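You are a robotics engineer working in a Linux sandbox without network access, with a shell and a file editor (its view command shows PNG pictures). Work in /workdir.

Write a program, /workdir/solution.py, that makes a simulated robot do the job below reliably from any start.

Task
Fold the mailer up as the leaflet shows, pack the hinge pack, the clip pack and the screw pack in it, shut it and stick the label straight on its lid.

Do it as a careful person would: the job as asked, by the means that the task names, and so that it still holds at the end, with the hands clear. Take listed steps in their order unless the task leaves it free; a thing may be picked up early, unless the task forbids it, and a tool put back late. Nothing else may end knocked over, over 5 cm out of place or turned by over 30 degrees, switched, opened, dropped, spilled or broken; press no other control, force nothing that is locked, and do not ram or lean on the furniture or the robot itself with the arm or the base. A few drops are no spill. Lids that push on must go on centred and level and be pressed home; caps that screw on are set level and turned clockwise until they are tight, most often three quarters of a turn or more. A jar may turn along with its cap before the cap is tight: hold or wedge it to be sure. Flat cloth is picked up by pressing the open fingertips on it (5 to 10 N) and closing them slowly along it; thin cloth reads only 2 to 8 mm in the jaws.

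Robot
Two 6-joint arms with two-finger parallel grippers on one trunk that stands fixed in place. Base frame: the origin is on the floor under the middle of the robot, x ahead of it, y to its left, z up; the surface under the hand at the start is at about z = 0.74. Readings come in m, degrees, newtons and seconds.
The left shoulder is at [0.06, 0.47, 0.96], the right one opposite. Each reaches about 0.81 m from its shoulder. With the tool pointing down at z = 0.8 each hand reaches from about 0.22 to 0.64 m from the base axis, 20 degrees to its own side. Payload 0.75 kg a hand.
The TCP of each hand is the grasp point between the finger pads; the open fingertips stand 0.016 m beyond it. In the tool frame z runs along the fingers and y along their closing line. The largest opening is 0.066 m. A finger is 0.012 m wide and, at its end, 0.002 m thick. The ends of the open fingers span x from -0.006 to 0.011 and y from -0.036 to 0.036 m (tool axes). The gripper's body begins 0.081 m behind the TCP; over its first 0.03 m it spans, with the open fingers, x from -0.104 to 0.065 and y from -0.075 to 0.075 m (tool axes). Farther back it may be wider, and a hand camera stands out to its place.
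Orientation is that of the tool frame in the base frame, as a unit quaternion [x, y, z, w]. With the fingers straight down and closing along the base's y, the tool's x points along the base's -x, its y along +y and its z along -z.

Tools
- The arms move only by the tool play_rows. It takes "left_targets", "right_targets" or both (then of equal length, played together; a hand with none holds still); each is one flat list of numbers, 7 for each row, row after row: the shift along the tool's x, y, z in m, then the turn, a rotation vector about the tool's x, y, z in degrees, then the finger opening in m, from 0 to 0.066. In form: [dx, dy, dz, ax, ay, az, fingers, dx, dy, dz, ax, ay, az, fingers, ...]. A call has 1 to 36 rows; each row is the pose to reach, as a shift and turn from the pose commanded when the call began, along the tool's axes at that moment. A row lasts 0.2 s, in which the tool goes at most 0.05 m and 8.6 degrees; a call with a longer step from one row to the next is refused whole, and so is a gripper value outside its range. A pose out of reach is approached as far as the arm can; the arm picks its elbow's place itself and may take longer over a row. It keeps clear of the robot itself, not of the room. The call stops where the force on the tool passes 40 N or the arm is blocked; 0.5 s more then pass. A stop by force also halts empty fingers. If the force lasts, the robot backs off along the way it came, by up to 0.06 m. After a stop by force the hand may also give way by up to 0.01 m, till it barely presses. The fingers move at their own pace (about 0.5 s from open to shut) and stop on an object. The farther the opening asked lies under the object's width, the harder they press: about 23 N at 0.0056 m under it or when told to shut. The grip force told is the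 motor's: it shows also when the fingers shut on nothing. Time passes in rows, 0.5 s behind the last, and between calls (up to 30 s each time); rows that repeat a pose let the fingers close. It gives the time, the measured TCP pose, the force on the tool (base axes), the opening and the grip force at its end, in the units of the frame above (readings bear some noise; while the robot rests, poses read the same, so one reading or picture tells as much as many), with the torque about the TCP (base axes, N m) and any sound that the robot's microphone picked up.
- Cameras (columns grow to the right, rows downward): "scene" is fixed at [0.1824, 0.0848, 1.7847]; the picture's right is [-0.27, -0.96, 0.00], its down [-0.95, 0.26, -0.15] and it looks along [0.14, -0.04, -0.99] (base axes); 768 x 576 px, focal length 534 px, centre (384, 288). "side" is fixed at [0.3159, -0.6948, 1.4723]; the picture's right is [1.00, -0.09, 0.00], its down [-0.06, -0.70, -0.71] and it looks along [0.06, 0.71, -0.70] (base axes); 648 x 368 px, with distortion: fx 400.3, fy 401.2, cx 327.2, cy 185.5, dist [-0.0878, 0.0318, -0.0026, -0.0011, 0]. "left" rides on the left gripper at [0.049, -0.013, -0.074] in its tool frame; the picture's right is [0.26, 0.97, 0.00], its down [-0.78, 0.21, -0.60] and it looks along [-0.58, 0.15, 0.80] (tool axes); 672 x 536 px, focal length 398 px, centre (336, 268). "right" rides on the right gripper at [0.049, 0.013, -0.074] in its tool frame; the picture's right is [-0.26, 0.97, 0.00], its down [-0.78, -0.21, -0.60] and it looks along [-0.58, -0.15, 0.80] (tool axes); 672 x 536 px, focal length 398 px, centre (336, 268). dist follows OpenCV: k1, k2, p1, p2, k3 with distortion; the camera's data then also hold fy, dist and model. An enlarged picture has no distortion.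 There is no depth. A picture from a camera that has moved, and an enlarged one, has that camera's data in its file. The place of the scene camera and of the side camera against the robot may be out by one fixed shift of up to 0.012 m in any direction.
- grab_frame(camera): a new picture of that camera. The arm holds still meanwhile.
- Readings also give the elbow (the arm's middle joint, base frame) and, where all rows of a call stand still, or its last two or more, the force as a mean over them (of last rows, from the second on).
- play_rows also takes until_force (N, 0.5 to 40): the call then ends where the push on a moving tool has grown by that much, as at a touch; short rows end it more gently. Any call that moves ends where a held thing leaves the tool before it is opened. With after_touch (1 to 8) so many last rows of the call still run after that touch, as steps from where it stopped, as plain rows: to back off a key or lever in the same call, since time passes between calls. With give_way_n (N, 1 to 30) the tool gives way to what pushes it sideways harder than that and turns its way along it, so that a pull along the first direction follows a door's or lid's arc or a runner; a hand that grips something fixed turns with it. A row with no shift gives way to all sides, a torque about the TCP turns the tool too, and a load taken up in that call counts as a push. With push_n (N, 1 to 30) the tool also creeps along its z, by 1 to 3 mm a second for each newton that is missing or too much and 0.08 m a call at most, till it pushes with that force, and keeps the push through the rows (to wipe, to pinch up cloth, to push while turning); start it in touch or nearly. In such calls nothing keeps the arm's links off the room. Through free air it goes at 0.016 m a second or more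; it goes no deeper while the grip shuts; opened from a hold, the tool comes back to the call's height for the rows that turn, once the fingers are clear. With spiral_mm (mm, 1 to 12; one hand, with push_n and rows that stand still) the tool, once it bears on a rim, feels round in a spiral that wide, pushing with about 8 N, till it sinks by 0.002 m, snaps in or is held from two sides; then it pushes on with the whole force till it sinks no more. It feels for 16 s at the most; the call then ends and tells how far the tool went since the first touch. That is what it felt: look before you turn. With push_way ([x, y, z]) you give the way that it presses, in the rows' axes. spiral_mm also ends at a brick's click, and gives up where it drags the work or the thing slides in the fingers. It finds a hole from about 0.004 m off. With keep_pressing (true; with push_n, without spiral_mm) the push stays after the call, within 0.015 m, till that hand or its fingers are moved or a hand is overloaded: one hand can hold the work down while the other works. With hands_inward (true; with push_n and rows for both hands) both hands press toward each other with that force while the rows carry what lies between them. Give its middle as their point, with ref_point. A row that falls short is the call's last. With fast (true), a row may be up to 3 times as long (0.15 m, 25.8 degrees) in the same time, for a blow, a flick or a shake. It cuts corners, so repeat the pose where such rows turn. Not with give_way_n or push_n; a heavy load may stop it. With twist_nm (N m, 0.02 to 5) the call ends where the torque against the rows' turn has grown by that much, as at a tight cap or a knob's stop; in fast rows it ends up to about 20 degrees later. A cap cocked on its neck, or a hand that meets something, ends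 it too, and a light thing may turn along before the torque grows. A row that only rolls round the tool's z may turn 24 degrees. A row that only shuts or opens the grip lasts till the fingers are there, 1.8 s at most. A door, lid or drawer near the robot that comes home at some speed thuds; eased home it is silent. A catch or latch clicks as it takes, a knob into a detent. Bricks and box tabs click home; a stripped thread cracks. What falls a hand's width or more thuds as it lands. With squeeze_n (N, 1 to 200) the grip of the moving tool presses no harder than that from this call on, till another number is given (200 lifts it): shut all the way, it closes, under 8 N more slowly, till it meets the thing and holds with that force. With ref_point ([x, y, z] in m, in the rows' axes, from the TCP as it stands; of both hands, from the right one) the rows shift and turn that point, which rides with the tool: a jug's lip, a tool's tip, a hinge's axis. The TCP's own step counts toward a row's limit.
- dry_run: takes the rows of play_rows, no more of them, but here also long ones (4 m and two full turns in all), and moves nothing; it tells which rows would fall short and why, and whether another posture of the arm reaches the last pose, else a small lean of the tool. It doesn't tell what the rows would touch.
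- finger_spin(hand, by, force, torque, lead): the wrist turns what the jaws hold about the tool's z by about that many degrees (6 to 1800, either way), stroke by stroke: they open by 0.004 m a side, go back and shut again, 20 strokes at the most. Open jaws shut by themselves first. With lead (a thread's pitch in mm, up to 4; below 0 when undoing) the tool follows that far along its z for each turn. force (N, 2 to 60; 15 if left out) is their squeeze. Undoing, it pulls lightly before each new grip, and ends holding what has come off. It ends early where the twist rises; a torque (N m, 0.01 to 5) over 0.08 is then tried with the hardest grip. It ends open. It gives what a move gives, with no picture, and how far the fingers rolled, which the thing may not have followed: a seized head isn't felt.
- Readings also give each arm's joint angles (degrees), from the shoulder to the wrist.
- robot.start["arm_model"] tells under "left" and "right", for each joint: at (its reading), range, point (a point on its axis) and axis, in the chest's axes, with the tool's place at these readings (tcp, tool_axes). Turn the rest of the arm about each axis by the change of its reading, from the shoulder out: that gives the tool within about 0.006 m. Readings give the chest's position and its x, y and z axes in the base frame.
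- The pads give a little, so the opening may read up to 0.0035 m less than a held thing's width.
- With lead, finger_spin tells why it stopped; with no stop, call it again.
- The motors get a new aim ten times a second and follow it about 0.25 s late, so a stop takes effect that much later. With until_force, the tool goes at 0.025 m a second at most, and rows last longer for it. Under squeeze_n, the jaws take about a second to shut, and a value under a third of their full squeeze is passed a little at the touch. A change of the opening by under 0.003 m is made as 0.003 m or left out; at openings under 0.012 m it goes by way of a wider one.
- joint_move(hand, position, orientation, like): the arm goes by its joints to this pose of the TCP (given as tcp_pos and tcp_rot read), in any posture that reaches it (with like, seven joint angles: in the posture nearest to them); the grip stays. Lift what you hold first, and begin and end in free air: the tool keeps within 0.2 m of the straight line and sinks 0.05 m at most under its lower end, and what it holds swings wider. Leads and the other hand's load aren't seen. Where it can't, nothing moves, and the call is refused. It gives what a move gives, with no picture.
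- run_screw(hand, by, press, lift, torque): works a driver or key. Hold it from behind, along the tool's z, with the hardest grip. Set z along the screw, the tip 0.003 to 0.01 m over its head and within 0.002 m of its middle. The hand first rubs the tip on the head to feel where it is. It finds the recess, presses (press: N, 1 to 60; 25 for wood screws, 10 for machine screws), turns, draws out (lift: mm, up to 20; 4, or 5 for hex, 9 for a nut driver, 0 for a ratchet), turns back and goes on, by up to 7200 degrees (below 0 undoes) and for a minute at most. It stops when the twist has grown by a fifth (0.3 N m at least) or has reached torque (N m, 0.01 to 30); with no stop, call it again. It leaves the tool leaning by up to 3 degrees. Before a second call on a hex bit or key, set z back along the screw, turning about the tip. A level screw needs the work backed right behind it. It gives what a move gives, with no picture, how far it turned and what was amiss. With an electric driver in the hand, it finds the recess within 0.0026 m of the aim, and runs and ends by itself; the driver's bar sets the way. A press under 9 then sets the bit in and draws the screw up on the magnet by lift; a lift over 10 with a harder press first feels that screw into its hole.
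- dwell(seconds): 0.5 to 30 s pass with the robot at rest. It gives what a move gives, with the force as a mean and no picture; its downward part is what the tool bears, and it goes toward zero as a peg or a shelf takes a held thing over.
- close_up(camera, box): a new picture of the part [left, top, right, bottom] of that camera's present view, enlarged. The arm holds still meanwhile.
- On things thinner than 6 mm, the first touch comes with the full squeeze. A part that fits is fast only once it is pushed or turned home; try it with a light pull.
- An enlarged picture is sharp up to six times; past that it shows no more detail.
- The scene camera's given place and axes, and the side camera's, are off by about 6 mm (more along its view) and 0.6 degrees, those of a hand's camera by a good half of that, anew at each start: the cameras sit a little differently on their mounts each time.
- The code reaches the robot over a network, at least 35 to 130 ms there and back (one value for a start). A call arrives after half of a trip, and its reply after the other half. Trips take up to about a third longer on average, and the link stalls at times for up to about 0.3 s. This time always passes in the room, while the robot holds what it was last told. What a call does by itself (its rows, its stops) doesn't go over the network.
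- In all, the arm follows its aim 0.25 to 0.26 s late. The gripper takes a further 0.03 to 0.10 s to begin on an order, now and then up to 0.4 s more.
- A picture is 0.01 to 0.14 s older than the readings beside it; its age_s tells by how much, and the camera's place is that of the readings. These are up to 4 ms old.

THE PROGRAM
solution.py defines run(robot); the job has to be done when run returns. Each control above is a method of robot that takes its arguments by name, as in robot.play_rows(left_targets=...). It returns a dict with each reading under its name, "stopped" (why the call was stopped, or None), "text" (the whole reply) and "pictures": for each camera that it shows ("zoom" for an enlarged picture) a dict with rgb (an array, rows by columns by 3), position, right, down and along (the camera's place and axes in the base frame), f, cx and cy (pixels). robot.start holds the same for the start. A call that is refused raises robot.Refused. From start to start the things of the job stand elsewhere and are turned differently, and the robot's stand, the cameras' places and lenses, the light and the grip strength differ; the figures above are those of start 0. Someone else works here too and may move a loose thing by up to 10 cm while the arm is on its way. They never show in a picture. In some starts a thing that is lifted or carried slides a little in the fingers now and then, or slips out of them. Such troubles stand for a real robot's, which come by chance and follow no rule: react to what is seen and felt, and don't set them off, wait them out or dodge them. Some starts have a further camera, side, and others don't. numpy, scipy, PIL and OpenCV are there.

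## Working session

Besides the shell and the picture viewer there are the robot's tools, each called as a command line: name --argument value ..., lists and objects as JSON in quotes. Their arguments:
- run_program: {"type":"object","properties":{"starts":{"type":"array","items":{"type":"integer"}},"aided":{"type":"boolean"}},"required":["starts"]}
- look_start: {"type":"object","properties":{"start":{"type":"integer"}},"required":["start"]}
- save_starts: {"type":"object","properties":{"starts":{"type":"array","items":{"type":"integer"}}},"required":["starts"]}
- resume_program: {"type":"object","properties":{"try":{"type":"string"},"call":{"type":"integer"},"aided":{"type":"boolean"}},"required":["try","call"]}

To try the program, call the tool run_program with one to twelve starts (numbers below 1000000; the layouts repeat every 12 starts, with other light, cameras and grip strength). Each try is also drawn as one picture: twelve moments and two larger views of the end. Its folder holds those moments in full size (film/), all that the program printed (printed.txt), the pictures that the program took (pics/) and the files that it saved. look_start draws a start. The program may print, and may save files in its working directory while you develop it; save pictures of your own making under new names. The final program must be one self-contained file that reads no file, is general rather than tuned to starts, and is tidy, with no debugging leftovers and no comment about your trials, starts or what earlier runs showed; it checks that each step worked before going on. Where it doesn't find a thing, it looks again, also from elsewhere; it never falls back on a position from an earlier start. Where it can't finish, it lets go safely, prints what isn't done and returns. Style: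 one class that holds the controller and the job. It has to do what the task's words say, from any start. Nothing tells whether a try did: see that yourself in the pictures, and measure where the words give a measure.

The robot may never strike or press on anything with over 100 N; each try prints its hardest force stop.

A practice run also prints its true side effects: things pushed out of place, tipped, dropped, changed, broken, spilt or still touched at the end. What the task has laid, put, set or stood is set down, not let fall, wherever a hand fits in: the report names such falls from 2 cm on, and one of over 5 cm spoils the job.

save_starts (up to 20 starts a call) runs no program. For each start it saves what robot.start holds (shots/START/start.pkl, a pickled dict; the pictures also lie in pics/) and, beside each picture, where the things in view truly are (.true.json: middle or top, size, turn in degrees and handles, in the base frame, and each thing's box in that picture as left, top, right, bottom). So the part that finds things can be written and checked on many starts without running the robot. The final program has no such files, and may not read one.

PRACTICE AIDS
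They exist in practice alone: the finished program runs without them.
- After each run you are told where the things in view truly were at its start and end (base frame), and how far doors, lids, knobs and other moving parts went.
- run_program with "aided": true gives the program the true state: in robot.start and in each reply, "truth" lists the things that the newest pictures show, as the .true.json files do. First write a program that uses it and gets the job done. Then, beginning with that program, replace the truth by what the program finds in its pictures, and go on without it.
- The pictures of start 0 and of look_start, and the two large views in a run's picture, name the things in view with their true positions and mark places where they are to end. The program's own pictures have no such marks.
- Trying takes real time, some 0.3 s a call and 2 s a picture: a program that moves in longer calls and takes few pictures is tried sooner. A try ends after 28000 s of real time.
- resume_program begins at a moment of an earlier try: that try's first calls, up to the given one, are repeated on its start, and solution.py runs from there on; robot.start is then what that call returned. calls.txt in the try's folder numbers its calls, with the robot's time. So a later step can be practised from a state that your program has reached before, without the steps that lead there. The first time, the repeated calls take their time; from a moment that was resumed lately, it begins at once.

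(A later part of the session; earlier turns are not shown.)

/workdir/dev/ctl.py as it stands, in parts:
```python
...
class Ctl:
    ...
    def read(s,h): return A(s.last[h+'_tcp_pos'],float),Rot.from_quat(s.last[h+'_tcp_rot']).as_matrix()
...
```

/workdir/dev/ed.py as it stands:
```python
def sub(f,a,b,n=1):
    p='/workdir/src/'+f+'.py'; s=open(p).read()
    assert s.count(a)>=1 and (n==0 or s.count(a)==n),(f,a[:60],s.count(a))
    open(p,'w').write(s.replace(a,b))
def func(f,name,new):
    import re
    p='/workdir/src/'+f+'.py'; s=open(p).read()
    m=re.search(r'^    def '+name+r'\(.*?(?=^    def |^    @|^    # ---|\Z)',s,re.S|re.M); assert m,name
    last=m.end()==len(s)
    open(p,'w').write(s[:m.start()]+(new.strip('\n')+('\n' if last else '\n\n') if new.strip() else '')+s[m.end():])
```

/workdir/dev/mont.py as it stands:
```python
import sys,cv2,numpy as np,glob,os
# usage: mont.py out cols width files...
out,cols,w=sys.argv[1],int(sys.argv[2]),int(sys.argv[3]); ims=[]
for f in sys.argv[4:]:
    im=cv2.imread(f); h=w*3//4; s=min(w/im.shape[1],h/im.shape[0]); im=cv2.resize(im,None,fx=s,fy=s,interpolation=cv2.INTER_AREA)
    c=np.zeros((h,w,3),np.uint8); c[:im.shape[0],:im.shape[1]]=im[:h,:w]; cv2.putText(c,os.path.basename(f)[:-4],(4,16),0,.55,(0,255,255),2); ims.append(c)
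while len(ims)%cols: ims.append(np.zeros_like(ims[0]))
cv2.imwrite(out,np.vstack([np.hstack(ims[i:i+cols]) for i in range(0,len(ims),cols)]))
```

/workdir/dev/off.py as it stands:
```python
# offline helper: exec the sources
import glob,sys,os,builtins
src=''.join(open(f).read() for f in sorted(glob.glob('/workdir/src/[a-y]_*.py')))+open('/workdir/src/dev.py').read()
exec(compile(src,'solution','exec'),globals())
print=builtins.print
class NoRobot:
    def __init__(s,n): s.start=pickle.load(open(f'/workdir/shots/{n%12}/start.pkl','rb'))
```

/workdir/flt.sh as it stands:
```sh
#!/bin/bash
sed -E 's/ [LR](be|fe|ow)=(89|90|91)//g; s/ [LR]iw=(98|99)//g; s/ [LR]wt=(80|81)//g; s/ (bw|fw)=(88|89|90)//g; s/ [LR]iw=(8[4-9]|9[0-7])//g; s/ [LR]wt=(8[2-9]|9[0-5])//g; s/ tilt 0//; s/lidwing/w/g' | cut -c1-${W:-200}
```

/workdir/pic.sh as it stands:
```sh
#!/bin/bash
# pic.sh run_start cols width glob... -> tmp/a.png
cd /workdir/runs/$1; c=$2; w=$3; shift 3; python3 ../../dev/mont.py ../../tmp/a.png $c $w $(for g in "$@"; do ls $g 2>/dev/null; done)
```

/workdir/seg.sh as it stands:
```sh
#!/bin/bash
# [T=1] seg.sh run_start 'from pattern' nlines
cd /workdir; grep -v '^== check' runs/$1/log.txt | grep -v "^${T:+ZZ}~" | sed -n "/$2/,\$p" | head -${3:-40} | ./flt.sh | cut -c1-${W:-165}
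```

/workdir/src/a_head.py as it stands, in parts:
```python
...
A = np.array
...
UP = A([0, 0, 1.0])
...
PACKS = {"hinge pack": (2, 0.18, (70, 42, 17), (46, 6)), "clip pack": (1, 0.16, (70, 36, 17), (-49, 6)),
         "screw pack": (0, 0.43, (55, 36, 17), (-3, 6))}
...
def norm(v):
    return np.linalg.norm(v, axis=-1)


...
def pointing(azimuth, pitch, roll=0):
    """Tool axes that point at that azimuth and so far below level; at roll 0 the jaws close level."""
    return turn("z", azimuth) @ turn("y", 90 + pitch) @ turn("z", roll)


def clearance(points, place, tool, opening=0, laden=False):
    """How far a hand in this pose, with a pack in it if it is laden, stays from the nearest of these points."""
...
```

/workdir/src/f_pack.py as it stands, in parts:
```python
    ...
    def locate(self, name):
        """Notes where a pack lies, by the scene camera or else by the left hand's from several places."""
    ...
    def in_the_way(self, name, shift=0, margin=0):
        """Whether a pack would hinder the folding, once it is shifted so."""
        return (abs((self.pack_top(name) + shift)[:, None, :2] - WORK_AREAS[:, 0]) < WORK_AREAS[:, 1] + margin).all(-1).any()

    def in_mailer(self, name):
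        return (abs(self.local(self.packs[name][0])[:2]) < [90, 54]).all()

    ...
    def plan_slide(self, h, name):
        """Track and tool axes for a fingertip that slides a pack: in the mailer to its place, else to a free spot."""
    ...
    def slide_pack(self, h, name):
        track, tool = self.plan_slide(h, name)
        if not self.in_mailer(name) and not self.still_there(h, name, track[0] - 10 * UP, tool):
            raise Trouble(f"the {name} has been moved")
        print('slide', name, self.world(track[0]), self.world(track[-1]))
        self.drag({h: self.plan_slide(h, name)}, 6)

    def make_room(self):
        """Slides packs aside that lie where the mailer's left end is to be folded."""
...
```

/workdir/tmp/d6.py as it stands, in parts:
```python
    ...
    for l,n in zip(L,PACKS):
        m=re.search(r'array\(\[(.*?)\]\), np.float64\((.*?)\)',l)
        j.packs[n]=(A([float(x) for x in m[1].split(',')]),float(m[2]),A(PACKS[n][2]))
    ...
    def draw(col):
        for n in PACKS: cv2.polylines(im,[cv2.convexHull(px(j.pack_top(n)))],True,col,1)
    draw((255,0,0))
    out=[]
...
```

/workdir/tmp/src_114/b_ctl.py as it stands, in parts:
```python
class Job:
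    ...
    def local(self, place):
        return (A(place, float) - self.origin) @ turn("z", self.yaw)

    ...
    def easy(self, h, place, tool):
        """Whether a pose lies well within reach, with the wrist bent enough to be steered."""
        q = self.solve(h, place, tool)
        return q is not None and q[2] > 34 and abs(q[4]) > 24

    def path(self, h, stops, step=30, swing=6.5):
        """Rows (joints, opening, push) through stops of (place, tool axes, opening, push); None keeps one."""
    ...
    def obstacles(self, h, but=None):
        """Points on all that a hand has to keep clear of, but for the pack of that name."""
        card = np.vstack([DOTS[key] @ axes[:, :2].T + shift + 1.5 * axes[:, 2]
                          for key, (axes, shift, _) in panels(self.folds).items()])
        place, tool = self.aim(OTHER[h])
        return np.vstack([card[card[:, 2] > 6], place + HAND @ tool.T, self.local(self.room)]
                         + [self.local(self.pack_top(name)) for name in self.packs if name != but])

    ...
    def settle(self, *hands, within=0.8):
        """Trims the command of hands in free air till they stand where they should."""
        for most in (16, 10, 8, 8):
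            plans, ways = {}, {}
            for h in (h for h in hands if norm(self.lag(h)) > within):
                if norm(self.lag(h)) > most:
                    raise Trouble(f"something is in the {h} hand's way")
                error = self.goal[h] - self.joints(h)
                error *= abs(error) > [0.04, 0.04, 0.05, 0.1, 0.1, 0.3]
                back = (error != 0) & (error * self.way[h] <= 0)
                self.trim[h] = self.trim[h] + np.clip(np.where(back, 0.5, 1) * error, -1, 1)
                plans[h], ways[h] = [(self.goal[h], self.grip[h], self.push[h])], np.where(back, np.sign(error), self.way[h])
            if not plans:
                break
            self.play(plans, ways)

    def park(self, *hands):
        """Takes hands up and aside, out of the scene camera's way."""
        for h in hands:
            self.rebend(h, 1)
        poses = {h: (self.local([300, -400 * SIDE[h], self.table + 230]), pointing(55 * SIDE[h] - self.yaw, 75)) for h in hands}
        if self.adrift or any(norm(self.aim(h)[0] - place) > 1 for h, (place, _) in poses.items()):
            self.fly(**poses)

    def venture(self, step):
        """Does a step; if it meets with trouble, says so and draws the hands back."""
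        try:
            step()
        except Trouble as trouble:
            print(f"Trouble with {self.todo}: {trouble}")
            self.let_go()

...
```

View /workdir/tmp/a.png

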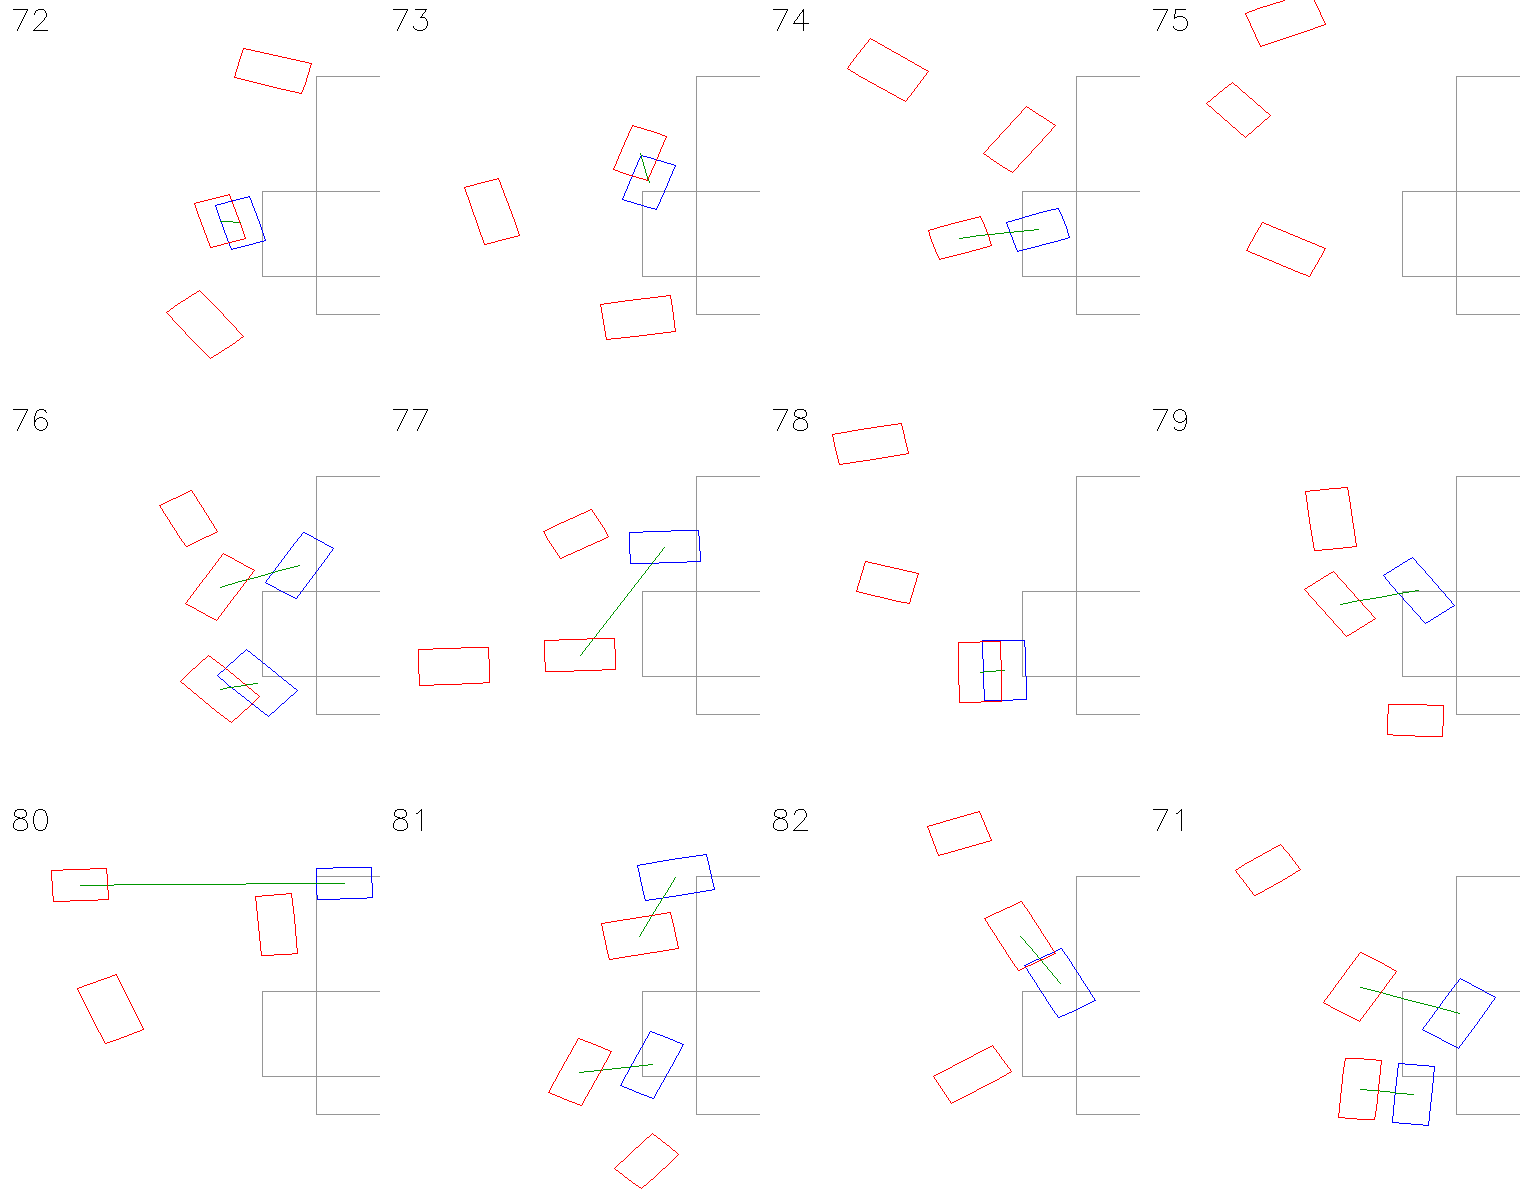

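```bash
cd /workdir; python3 - <<'E'
import sys; sys.path.insert(0,'dev')
from ed import *
func('f_pack','plan_slide','''    def plan_slide(self, h, name):
        """Track and tool axes for a fingertip that slides a pack: in the mailer to its place, else to a free spot."""
        def effort(track):
            crowding = [max(0, 62 - norm(points - place).min()) for place in track[1:]]
            return norm(track[-1] - start) + 2 * sum(crowding) + 6 * crowding[-1]

        foot, _, size = self.packs[name]
        start, points = self.local(foot) + size * UP, self.obstacles(h, name)
        if self.in_mailer(name):
            track = np.linspace(start, [*PACKS[name][3], start[2]], 3) + 3 * UP
        else:
            spots = A(list(product(range(300, 561, 20), range(290, 471, 20), [self.table])))
            track = min((np.linspace(start, self.local(spot) + size * UP, 3 + int(norm(spot - foot) / 20))
                         for spot in spots if not self.in_the_way(name, spot - foot, 12)), key=effort)
        tools = [pointing(azimuth - self.yaw, pitch, 180) for pitch in (78, 62) for azimuth in (-35, 0, -70, 35, -105)]
        return track, max(tools, key=lambda tool: min(
            min(20, clearance(points, place, tool)) - 30 * (not self.easy(h, place, tool)) for place in track))
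''')
func('f_pack','make_room','''    def make_room(self):
        """Slides packs aside that lie where the mailer's left end is to be folded."""
        self.todo = "making room"
        for _ in range(8):
            for name in PACKS:
                self.locate(name)
            hindering = [name for name in PACKS if self.in_the_way(name)]
            if not hindering:
                break
            self.venture(lambda: self.slide_pack("left", max(hindering, key=lambda name: self.packs[name][0][1])))
            self.park("left")
''')
E
sed -i 's/    for n in PACKS:\n        if j.in_the_way/XX/' tmp/d6.py; python3 - <<'E'
s=open('/workdir/tmp/d6.py').read().replace("""    for n in PACKS:
        if j.in_the_way""","""    for n in sorted(PACKS,key=lambda n:-j.packs[n][0][1]):
        if j.in_the_way""")
open('/workdir/tmp/d6.py','w').write(s)
E
time python3 tmp/d6.py
```

```text
72 [('screw pack', array([398., 310.]), array([400., 330.]))] [True, True, True]
73 [('screw pack', array([446., 281.]), array([480., 290.]))] [True, True, True]
74 [('screw pack', array([390., 272.]), array([380., 350.]))] [True, True, True]
75 [] [True, True, True]
76 [('hinge pack', array([327., 293.]), array([300., 310.])), ('clip pack', array([465., 250.]), array([420., 350.]))] [True, True, True]
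77 [('clip pack', array([487., 265.]), array([380., 350.]))] [True, True, True]
78 [('hinge pack', array([342., 305.]), array([340., 330.]))] [True, True, True]
79 [('clip pack', array([436., 271.]), array([420., 350.]))] [True, True, True]
80 [('screw pack', array([562., 206.]), array([300., 290.]))] [True, True, True]
81 [('clip pack', array([348., 278.]), array([340., 350.])), ('hinge pack', array([569., 254.]), array([540., 290.]))] [True, True, True]
82 [('hinge pack', array([445., 250.]), array([500., 290.]))] [True, True, True]
71 [('clip pack', array([314., 277.]), array([320., 330.])), ('hinge pack', array([409., 231.]), array([440., 330.]))] [True, True, True]
real	0m2.908s
user	0m2.931s
sys	0m0.112s
```

View /workdir/tmp/a.png

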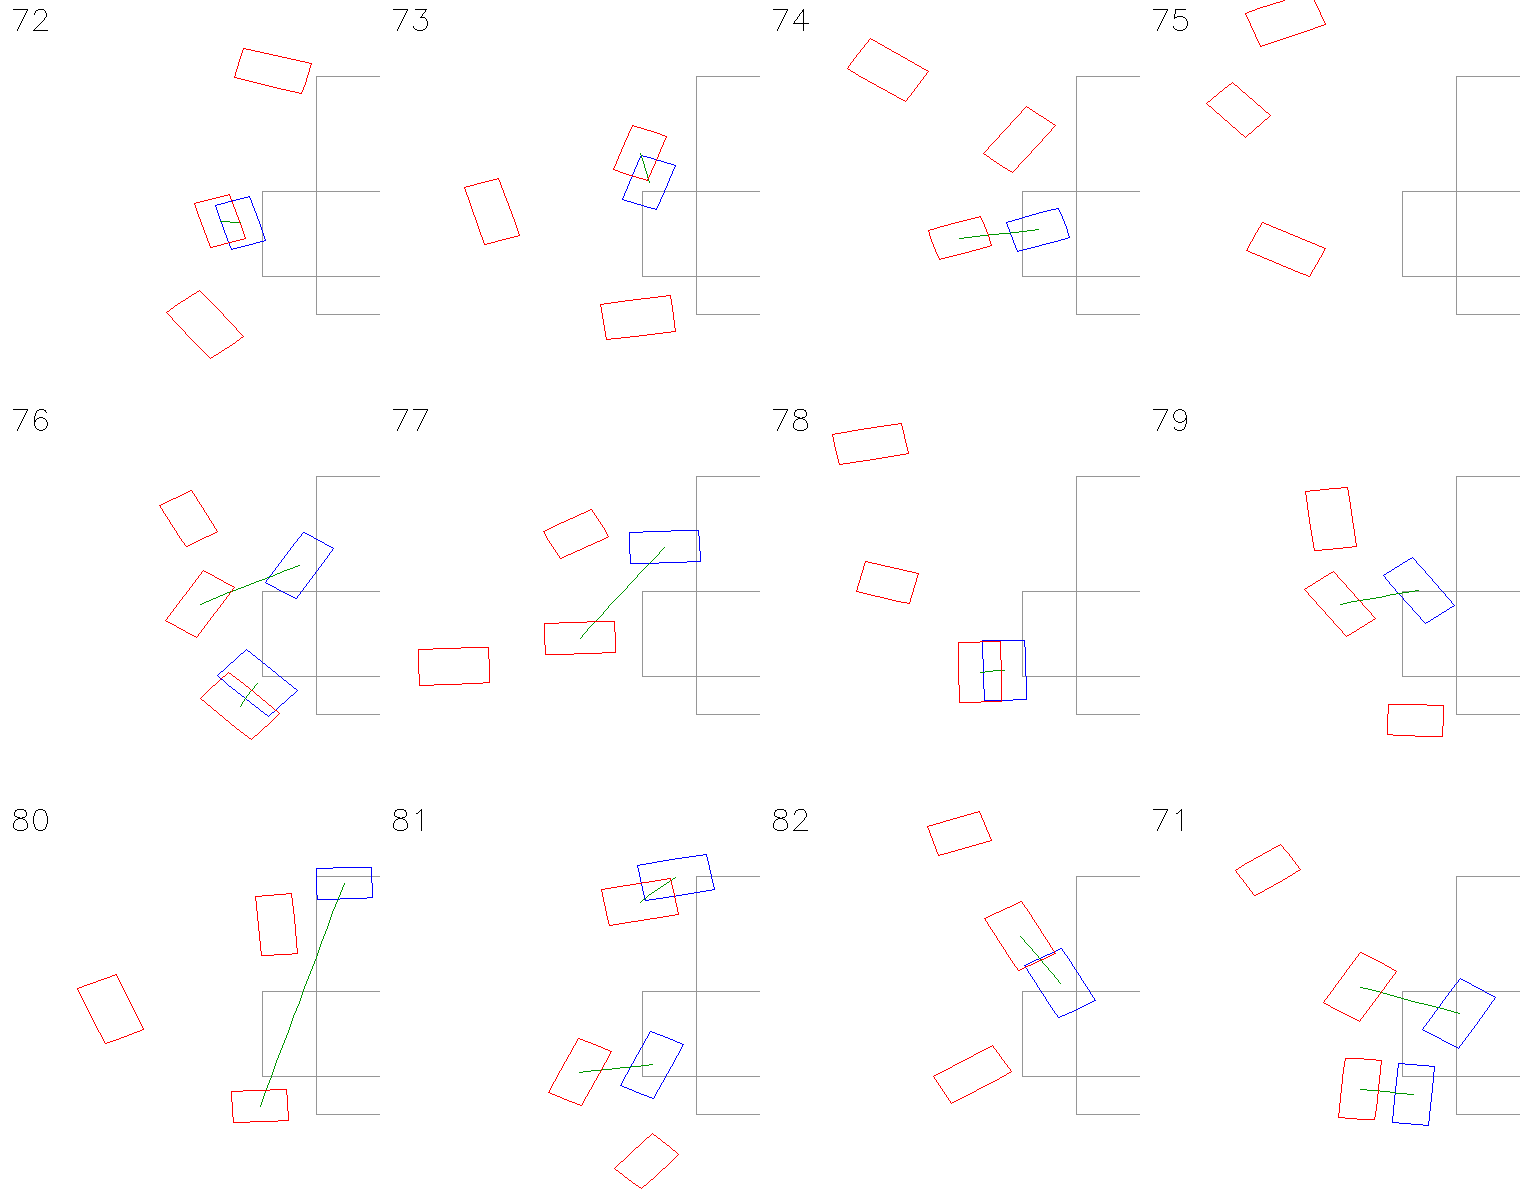

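```bash
cd /workdir; python3 - <<'E'
import sys; sys.path.insert(0,'dev')
from ed import *
sub('b_ctl','for most in (16, 10, 8, 8):','for most in (16, 13, 10, 8):')
E
for d in runs/108_start* runs/113_start* runs/114_start*; do echo -n "${d#runs/}: "; grep '^crank 6.5' $d/log.txt | cut -c10- | tr '\n' '|'; echo; done; grep -c '===== the front wall' runs/1{08,13,14}_start*/log.txt | grep -v ':1$'
```

```text
108_start48:  -0.2 1.2 [-0.18 -0.47  1.45]|
108_start49:  -0.4 -1.3 [ 1.   -2.8   0.16]|
108_start50:  -0.8 2.0 [-0.13  5.13  7.67]|
108_start51:  0.7 0.0 [0.36 0.36 2.22]|
108_start52:  -0.7 -0.1 [-0.51 -1.6   0.42]|
108_start53:  -0.3 -0.1 [ 1.25 -1.29  0.79]|
108_start54:  0.2 -0.8 [ 0.03 -0.96  1.71]|
108_start55:  0.4 -0.9 [ 0.27 -1.69  1.15]|
108_start56:  -0.2 1.2 [1.06 1.52 3.36]|
108_start57:  -0.2 1.4 [-2.73  7.61  2.25]|
108_start58:  2.1 2.1 [-20.21  47.89   3.63]|
108_start59: 
113_start56:  -0.1 0.5 [0.98 0.05 1.15]|
113_start59:  -1.0 -0.0 [ 1.8  -1.67  0.33]|
113_start60:  -0.3 -0.2 [ 0.3  -2.3  -1.48]|
113_start61:  -1.0 3.1 [ 0.32 -0.38  1.52]|
113_start62:  -0.8 3.4 [-0.02 -0.91  1.68]|
113_start63:  -0.2 0.9 [-18.96  36.34  -4.23]| -0.6 3.1 [-13.44  23.1   -3.39]|
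113_start64:  -0.5 -0.7 [0.51 0.38 2.35]|
113_start65:  -0.2 -1.2 [ 0.1  -0.52  0.62]|
113_start66:  0.0 2.3 [0.97 0.62 2.35]|
113_start67:  0.1 3.0 [-14.83  34.93   0.87]|
113_start69:  -0.7 1.5 [-0.02 -1.94 -0.1 ]|
113_start70:  1.8 2.5 [-2.28  4.02  4.63]|
114_start71:  -1.3 1.0 [ 1.17 -1.43  1.1 ]|
114_start72:  -0.3 -0.6 [0.47 0.44 2.33]|
114_start73:  -0.8 2.7 [ 1.13 -0.24  2.25]|
114_start74:  -1.0 0.2 [-16.2   34.55   1.89]| -1.1 1.8 [-12.93  21.91  -4.  ]|
114_start75:  0.0 0.1 [-15.6   34.75  -2.49]|
114_start76:  -0.5 0.7 [-0.56 -0.39  1.97]|
114_start77:  -0.1 -1.0 [-0.59 -1.64  0.92]|
114_start78:  -0.5 1.3 [-16.35  36.74  -3.66]|
114_start79:  -0.8 0.2 [-0.17  1.36  2.79]|
114_start80:  -0.3 1.2 [ 0.89 -2.43 -0.52]|
114_start81:  -1.0 -0.2 [-0.18 -1.    1.19]|
114_start82:  0.9 3.9 [0.53 0.08 1.18]|
runs/108_start59/log.txt:0
runs/113_start63/log.txt:2
runs/114_start74/log.txt:3
```

```bash
cd /workdir; T=1 W=125 ./seg.sh 114_start79 '===== the hinge pack 0' 90 | sed 's/np.float64//; s/array//g' | cut -c1-125
```

```text
===== the hinge pack 0 435 788.5
seen hinge pack (([521.83, 360.19, 739.58]), (7.708780987143426), ([70, 42, 17])) 6.780045900667569 [1.72
~ 440 t=795.2 l p=[-312.   159.9    5.9] e=[-0.4 -0.2 -0.1] F=[0. 0. 0.] op=63
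~ 441 t=797.4 l p=[-311.6  160.1    5.8] e=[ 0.   0.  -0.2] F=[0. 0. 0.] op=41
~ 442 t=798.5 l p=[-312.2  157.    36.4] e=[-0.6 -3.1 -3.6] F=[0. 0. 0.] op=41
~ 443 t=803.8 l p=[-269.5  -46.4   52.9] e=[ 0.5 -1.4 -2.1] F=[0. 0. 0.] op=41
~ 444 t=805.5 l p=[-181.5  -41.2   85.6] e=[-1.5 -1.2 -1.2] F=[0. 0. 0.] op=41
     fit 0.989 [375.7  41.3] -87.4 front=90 back=88
~ 446 t=809.0 l p=[ 43.6 -11.5  78.4] e=[-2.4 -1.5 -2.5] F=[0. 0. 0.] op=41
~ 447 t=810.4 l p=[45.8  5.3 36.9] e=[-0.2 -0.7  0.1] F=[0. 0. 0.] op=41
~ 448 t=812.0 l p=[45.6  5.5 13. ] e=[-0.4 -0.5  0.2] F=[ 0.  0. -3.] op=41
~ 449 t=812.9 l p=[45.6  5.1 11.2] e=[-0.4 -0.9 -1.6] F=[0. 0. 0.] op=48
~ 450 t=815.3 l p=[46.8 -9.9 95.1] e=[ 0.8  0.1 -0.8] F=[0. 0. 0.] op=48
     fit 0.981 [375.9  41. ] -87.4 front=90 back=88
locate hinge pack (([363.68,  -3.81, 739.58]), (3.683601782140126), ([70, 42, 17])) 78.77145789251203
===== the hinge pack 1 454 819.8
slide hinge pack [363.68  -3.81 759.58] [383.98  -4.71 759.58]
~ 456 t=826.6 l p=[ 42.7 -14.2  28.2] e=[-1.5  0.1  0.2] F=[0. 0. 0.] op=0
~ 457 t=827.5 l p=[ 43.2 -15.4  25.9] e=[-1.  -1.2 -2.1] F=[0. 0. 0.] op=0
~ 458 t=828.2 l p=[ 44.4 -13.5  28. ] e=[ 0.2  0.7 -0. ] F=[0. 0. 0.] op=0
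~ 459 t=829.4 l p=[ 45.5 -14.1  19.6] e=[ 1.4  0.1 -0.4] F=[ 0.  0. -6.] op=0
~ 460 t=830.8 l p=[47.   4.4 19.7] e=[ 1.  -1.6 -0.3] F=[ 0.1  1.5 -6. ] op=0
~ 461 t=832.7 l p=[46.9  7.  50.7] e=[0.9 1.  0.7] F=[0. 0. 0.] op=10
     fit 0.989 [387.2  40.4] -85.6 front=90 back=88
locate hinge pack (([377.68,  -5.61, 739.58]), (5.468226528470619), ([70, 42, 17])) 81.68402963838741
===== the hinge pack 2 465 837.5
slide hinge pack [377.68  -5.61 759.58] [396.71  -5.04 759.58]
~ 467 t=844.1 l p=[ 44.5 -12.4  28.4] e=[-0.6  0.6  0.4] F=[0. 0. 0.] op=0
~ 468 t=845.0 l p=[ 44.1 -13.5  26.2] e=[-1.  -0.5 -1.8] F=[0. 0. 0.] op=0
~ 469 t=845.8 l p=[ 45.8 -13.7  26.3] e=[ 0.7 -0.6 -1.7] F=[0. 0. 0.] op=0
~ 470 t=846.5 l p=[ 45.2 -14.   28.4] e=[ 0.1 -0.9  0.4] F=[0. 0. 0.] op=0
~ 471 t=847.3 l p=[ 44.7 -12.2  29.3] e=[-0.4  0.8  1.3] F=[0. 0. 0.] op=0
~ 472 t=848.4 l p=[ 46.3 -13.1  19.3] e=[ 1.2 -0.1 -0.7] F=[ 0.  0. -6.] op=0
~ 473 t=849.4 l p=[42.3 10.1 19.6] e=[-3.7  4.1 -0.4] F=[ 0.1  1.5 -6. ] op=0
~ 474 t=850.3 l p=[40.5 13.6 19.5] e=[-5.5  7.6 -0.5] F=[ 0.3  1.2 -6. ] op=0
~ 475 t=851.3 l p=[40.8 13.5 19.5] e=[-5.2  7.5 -0.5] F=[ 0.7  0.6 -6. ] op=0
~ 476 t=852.3 l p=[41.6 12.7 19.6] e=[-4.4  6.7 -0.4] F=[ 1.1  0.1 -6. ] op=0
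~ 477 t=854.2 l p=[42.8  9.1 51.1] e=[-3.2  3.1  1.1] F=[0. 0. 0.] op=10
     fit 0.996 [398.8  45.5] -82.0 front=90 back=88
locate hinge pack (([393.17,   0.15, 739.58]), (8.398548504427554), ([70, 42, 17])) 94.23841957381406
===== the hinge pack 3 481 858.9
~ 483 t=863.0 l p=[-86.2 -28.   68.6] e=[-0.2 -0.  -0.4] F=[0. 0. 0.] op=0 | r p=[ 86.5 -28.   69. ] e=[ 0.5 -0.   0. ] F=[0.
~ 484 t=864.3 l p=[-84.5 -27.4  61.8] e=[1.5 0.6 0.8] F=[  0.   0. -12.] op=0 | r p=[ 85.8 -29.3  60.1] e=[-0.2 -1.3 -0.9] F=
~ 485 t=865.7 l p=[-85.6 -44.1  62. ] e=[ 0.6 -8.9  1. ] F=[  0.1  -2.3 -12. ] op=0 | r p=[ 82.2 -70.1  60. ] e=[ -2.  -11.1 
~ 486 t=866.7 l p=[-85.5 -44.2  61.9] e=[ 0.7 -9.   0.9] F=[ -0.   -1.2 -12. ] op=0 | r p=[ 82.3 -70.4  59.9] e=[ -1.9 -11.4 
~ 487 t=867.6 l p=[-85.6 -43.9  61.8] e=[ 0.6 -8.7  0.8] F=[ -0.1  -0.  -12. ] op=0 | r p=[ 82.3 -70.2  60. ] e=[ -1.8 -11.2 
~ 488 t=868.6 l p=[-85.7 -43.8  61.7] e=[ 0.5 -8.6  0.7] F=[ -0.2   1.1 -12. ] op=0 | r p=[ 82.6 -70.   59.9] e=[ -1.6 -11.  
~ 489 t=871.2 l p=[-84.6 -36.4  90.5] e=[ 1.6 -1.2 -0.5] F=[0. 0. 0.] op=10 | r p=[ 81.1 -62.6  90.2] e=[-3.1 -3.6 -0.8] F=[0
     fit 0.977 [372.9  40.7] -89.9 front=90 back=88
slide hinge pack [368.16  -4.11 759.58] [378.95  -5.26 759.58]
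~ 493 t=879.8 l p=[43.2 -3.6 27.8] e=[-1.6  1.2 -0.2] F=[0. 0. 0.] op=0
~ 494 t=880.6 l p=[44.9 -4.1 28.3] e=[0.  0.7 0.3] F=[0. 0. 0.] op=0
~ 495 t=881.7 l p=[46.8 -5.5 19.9] e=[ 2.  -0.7 -0.1] F=[ 0.  0. -6.] op=0
~ 496 t=882.8 l p=[47.8  0.8 19.7] e=[ 1.8 -5.2 -0.3] F=[ 0.1  1.3 -6. ] op=0
~ 497 t=883.7 l p=[47.5  1.8 19.3] e=[ 1.5 -4.2 -0.7] F=[ 0.   1.7 -6. ] op=0
~ 498 t=884.7 l p=[46.   6.  19.4] e=[ 0.   0.  -0.6] F=[-0.1  2.  -6. ] op=0
~ 499 t=886.7 l p=[45.9  7.2 49.9] e=[-0.1  1.2 -0.1] F=[0. 0. 0.] op=10
     fit 0.993 [381.3  39.8] -89.4 front=90 back=88
locate hinge pack (([399.59,  -4.03, 739.58]), (0.16956091414220673), ([70, 42, 17])) 98.25778180397842
locate clip pack (([435.9 , 271.18, 739.58]), (36.79570332341044), ([70, 36, 17])) 8.088206588583226
===== the clip pack 0 505 891.3
seen clip pack (([437.41, 272.27, 739.58]), (36.99765192230548), ([70, 36, 17])) 6.752936640046185 [1.51 
~ 510 t=897.8 l p=[-232.4   58.9    6.1] e=[-0.5  0.6  0.1] F=[0. 0. 0.] op=56
~ 511 t=899.9 l p=[-231.9   59.2    5.3] e=[ 0.   0.8 -0.7] F=[0. 0. 0.] op=35
~ 512 t=901.1 l p=[-232.7   59.    40.1] e=[-0.8  0.6  0.1] F=[0. 0. 0.] op=35
~ 514 t=917.2 l p=[-269.9  -44.    55.1] e=[0.1 1.  0.1] F=[0. 0. 0.] op=35
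~ 515 t=918.7 l p=[-180.4  -40.8   87. ] e=[-0.4 -0.8 -0.1] F=[0. 0. 0.] op=35
     fit 0.993 [381.3  39.7] -89.5 front=90 back=88
~ 517 t=921.2 l p=[-50.1 -12.7  79.6] e=[-1.1 -2.7 -1.5] F=[0. 0. 0.] op=35
~ 518 t=922.5 l p=[-49.2   5.2  36.6] e=[-0.2 -0.8 -0.5] F=[0. 0. 0.] op=35
~ 519 t=924.1 l p=[-49.2   4.6  11.9] e=[-0.2 -1.4 -1.2] F=[ 0.  0. -3.] op=35
~ 520 t=925.0 l p=[-49.9   5.1  11.4] e=[-0.9 -0.9 -1.7] F=[0. 0. 0.] op=42
~ 521 t=927.4 l p=[-50.9 -10.8  94.6] e=[-1.9 -0.8 -1.4] F=[0. 0. 0.] op=42
     fit 0.987 [381.3  40.3] -89.4 front=90 back=89
locate clip pack (([385.71,  89.43, 739.58]), (0.5094712364745722), ([70, 36, 17])) 81.58539212563336
locate screw pack (([283.07, 274.61, 739.58]), (88.12152724973261), ([55, 36, 17])) 17.047592105885435
===== the screw pack 0 527 931.8
seen screw pack (([284.19, 274.72, 739.58]), (88.56844441799156), ([55, 36, 17])) 5.123526620526643 [1.12
~ 532 t=937.9 l p=[-236.5  -95.5    5.7] e=[-1.2 -0.8 -0.3] F=[0. 0. 0.] op=56
~ 533 t=939.9 l p=[-235.5  -95.2    5.2] e=[-0.2 -0.4 -0.8] F=[0. 0. 0.] op=35
~ 534 t=941.0 l p=[-234.8  -95.1   40.1] e=[ 0.6 -0.4  0.1] F=[0. 0. 0.] op=35
~ 535 t=945.8 l p=[-269.3  -45.2   54.7] e=[ 0.7 -0.2 -0.3] F=[0. 0. 0.] op=35
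~ 536 t=947.4 l p=[-180.8  -41.1   82.2] e=[-0.8 -1.1 -1.1] F=[0. 0. 0.] op=35
     fit 0.978 [381.3  40.5] -89.4 front=90 back=88
~ 538 t=950.4 l p=[ -5.  -12.   76.6] e=[-2.  -2.  -0.7] F=[0. 0. 0.] op=35
~ 539 t=951.7 l p=[-3.4  6.1 32. ] e=[-0.4  0.1 -1.2] F=[0. 0. 0.] op=35
~ 540 t=952.5 l p=[-3.7  7.2 31.8] e=[-0.7  1.2 -1.5] F=[0. 0. 0.] op=35
~ 541 t=953.2 l p=[-3.7  7.2 34.4] e=[-0.7  1.2  1.2] F=[0. 0. 0.] op=35
~ 542 t=954.0 l p=[-2.4  6.  32.9] e=[ 0.6  0.  -0.3] F=[0. 0. 0.] op=35
~ 543 t=955.6 l p=[-3.   3.5  8. ] e=[-0.  -2.5 -1.3] F=[ 0.  0. -3.] op=35
```

```bash
cd /workdir; ls runs/114_start79/pics | grep png | awk -F_ '$1>440 && $1<590' | tr '\n' ' '; grep -H 'locate hinge' runs/11[34]_start*/log.txt | awk '{print $1,$NF}' | sed 's/.log.txt:locate//; s/runs.//' | awk '$2>20{printf "%s %.0f; ",$1,$2}'
```

```text
453_zoom.png 482_zoom.png 483_scene.png 484_zoom.png 487_left.png 494_zoom.png 501_zoom.png 502_scene.png 503_zoom.png 512_zoom.png 513_scene.png 514_zoom.png 528_zoom.png 529_scene.png 530_zoom.png 540_zoom.png 550_zoom.png 551_scene.png 552_zoom.png 553_scene.png 554_zoom.png 557_left.png 565_zoom.png 572_zoom.png 573_scene.png 574_zoom.png 575_scene.png 576_zoom.png 579_left.png 586_zoom.png 113_start59 32; 113_start64 24; 113_start65 71; 113_start66 36; 113_start67 24; 113_start69 35; 113_start70 35; 114_start72 37; 114_start74 31; 114_start75 22; 114_start76 36; 114_start78 32; 114_start79 79; 114_start79 82; 114_start79 94; 114_start79 98; 114_start80 33; 114_start80 47; 114_start80 23; 114_start81 27; 114_start82 21; 
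```

```bash
cd /workdir; ./pic.sh 114_start79 3 500 503_zoom.png 514_zoom.png 530_zoom.png 552_zoom.png 574_zoom.png 484_zoom.png
```

```text
Traceback (most recent call last):
  File "/workdir/runs/114_start79/../../dev/mont.py", line 8, in <module>
    cv2.imwrite(out,np.vstack([np.hstack(ims[i:i+cols]) for i in range(0,len(ims),cols)]))
                    ~~~~~~~~~^^^^^^^^^^^^^^^^^^^^^^^^^^^^^^^^^^^^^^^^^^^^^^^^^^^^^^^^^^^^
ValueError: need at least one array to concatenate
```

View /workdir/tmp/a.png

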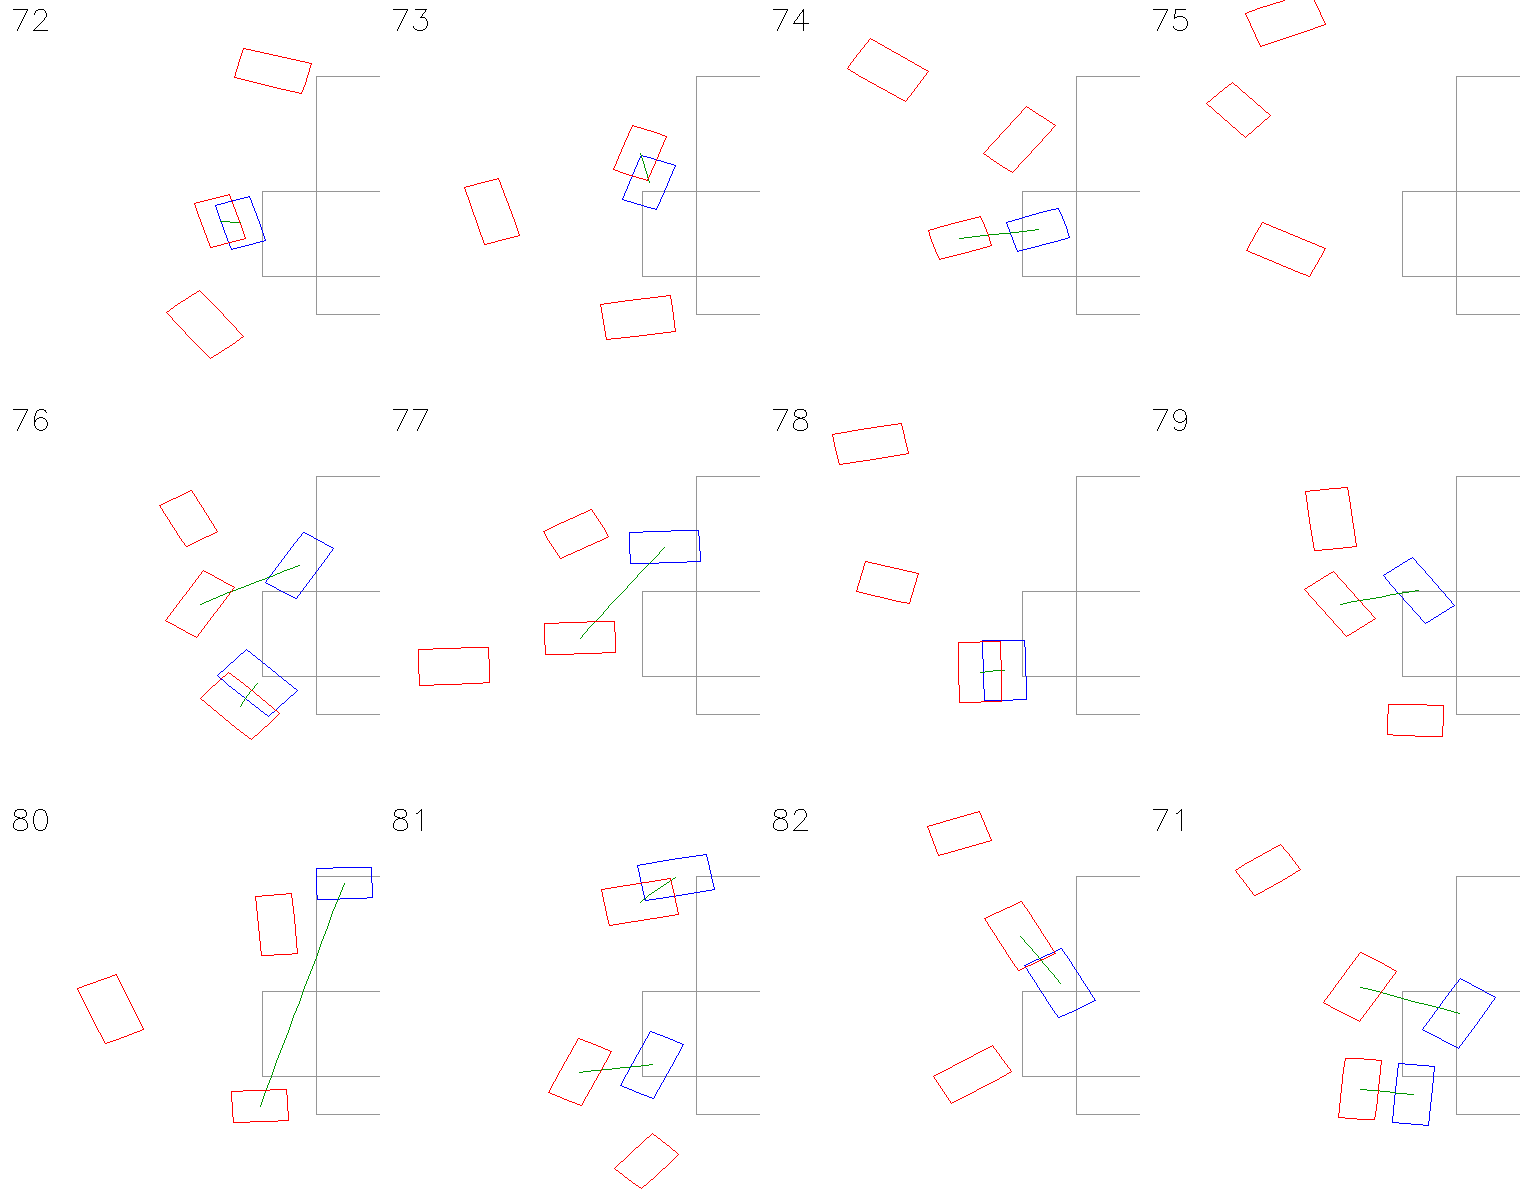

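```bash
cd /workdir; ./pic.sh 114_start79 3 440 pics/503_zoom.png pics/514_zoom.png pics/552_zoom.png
```

```text
(no output)
```

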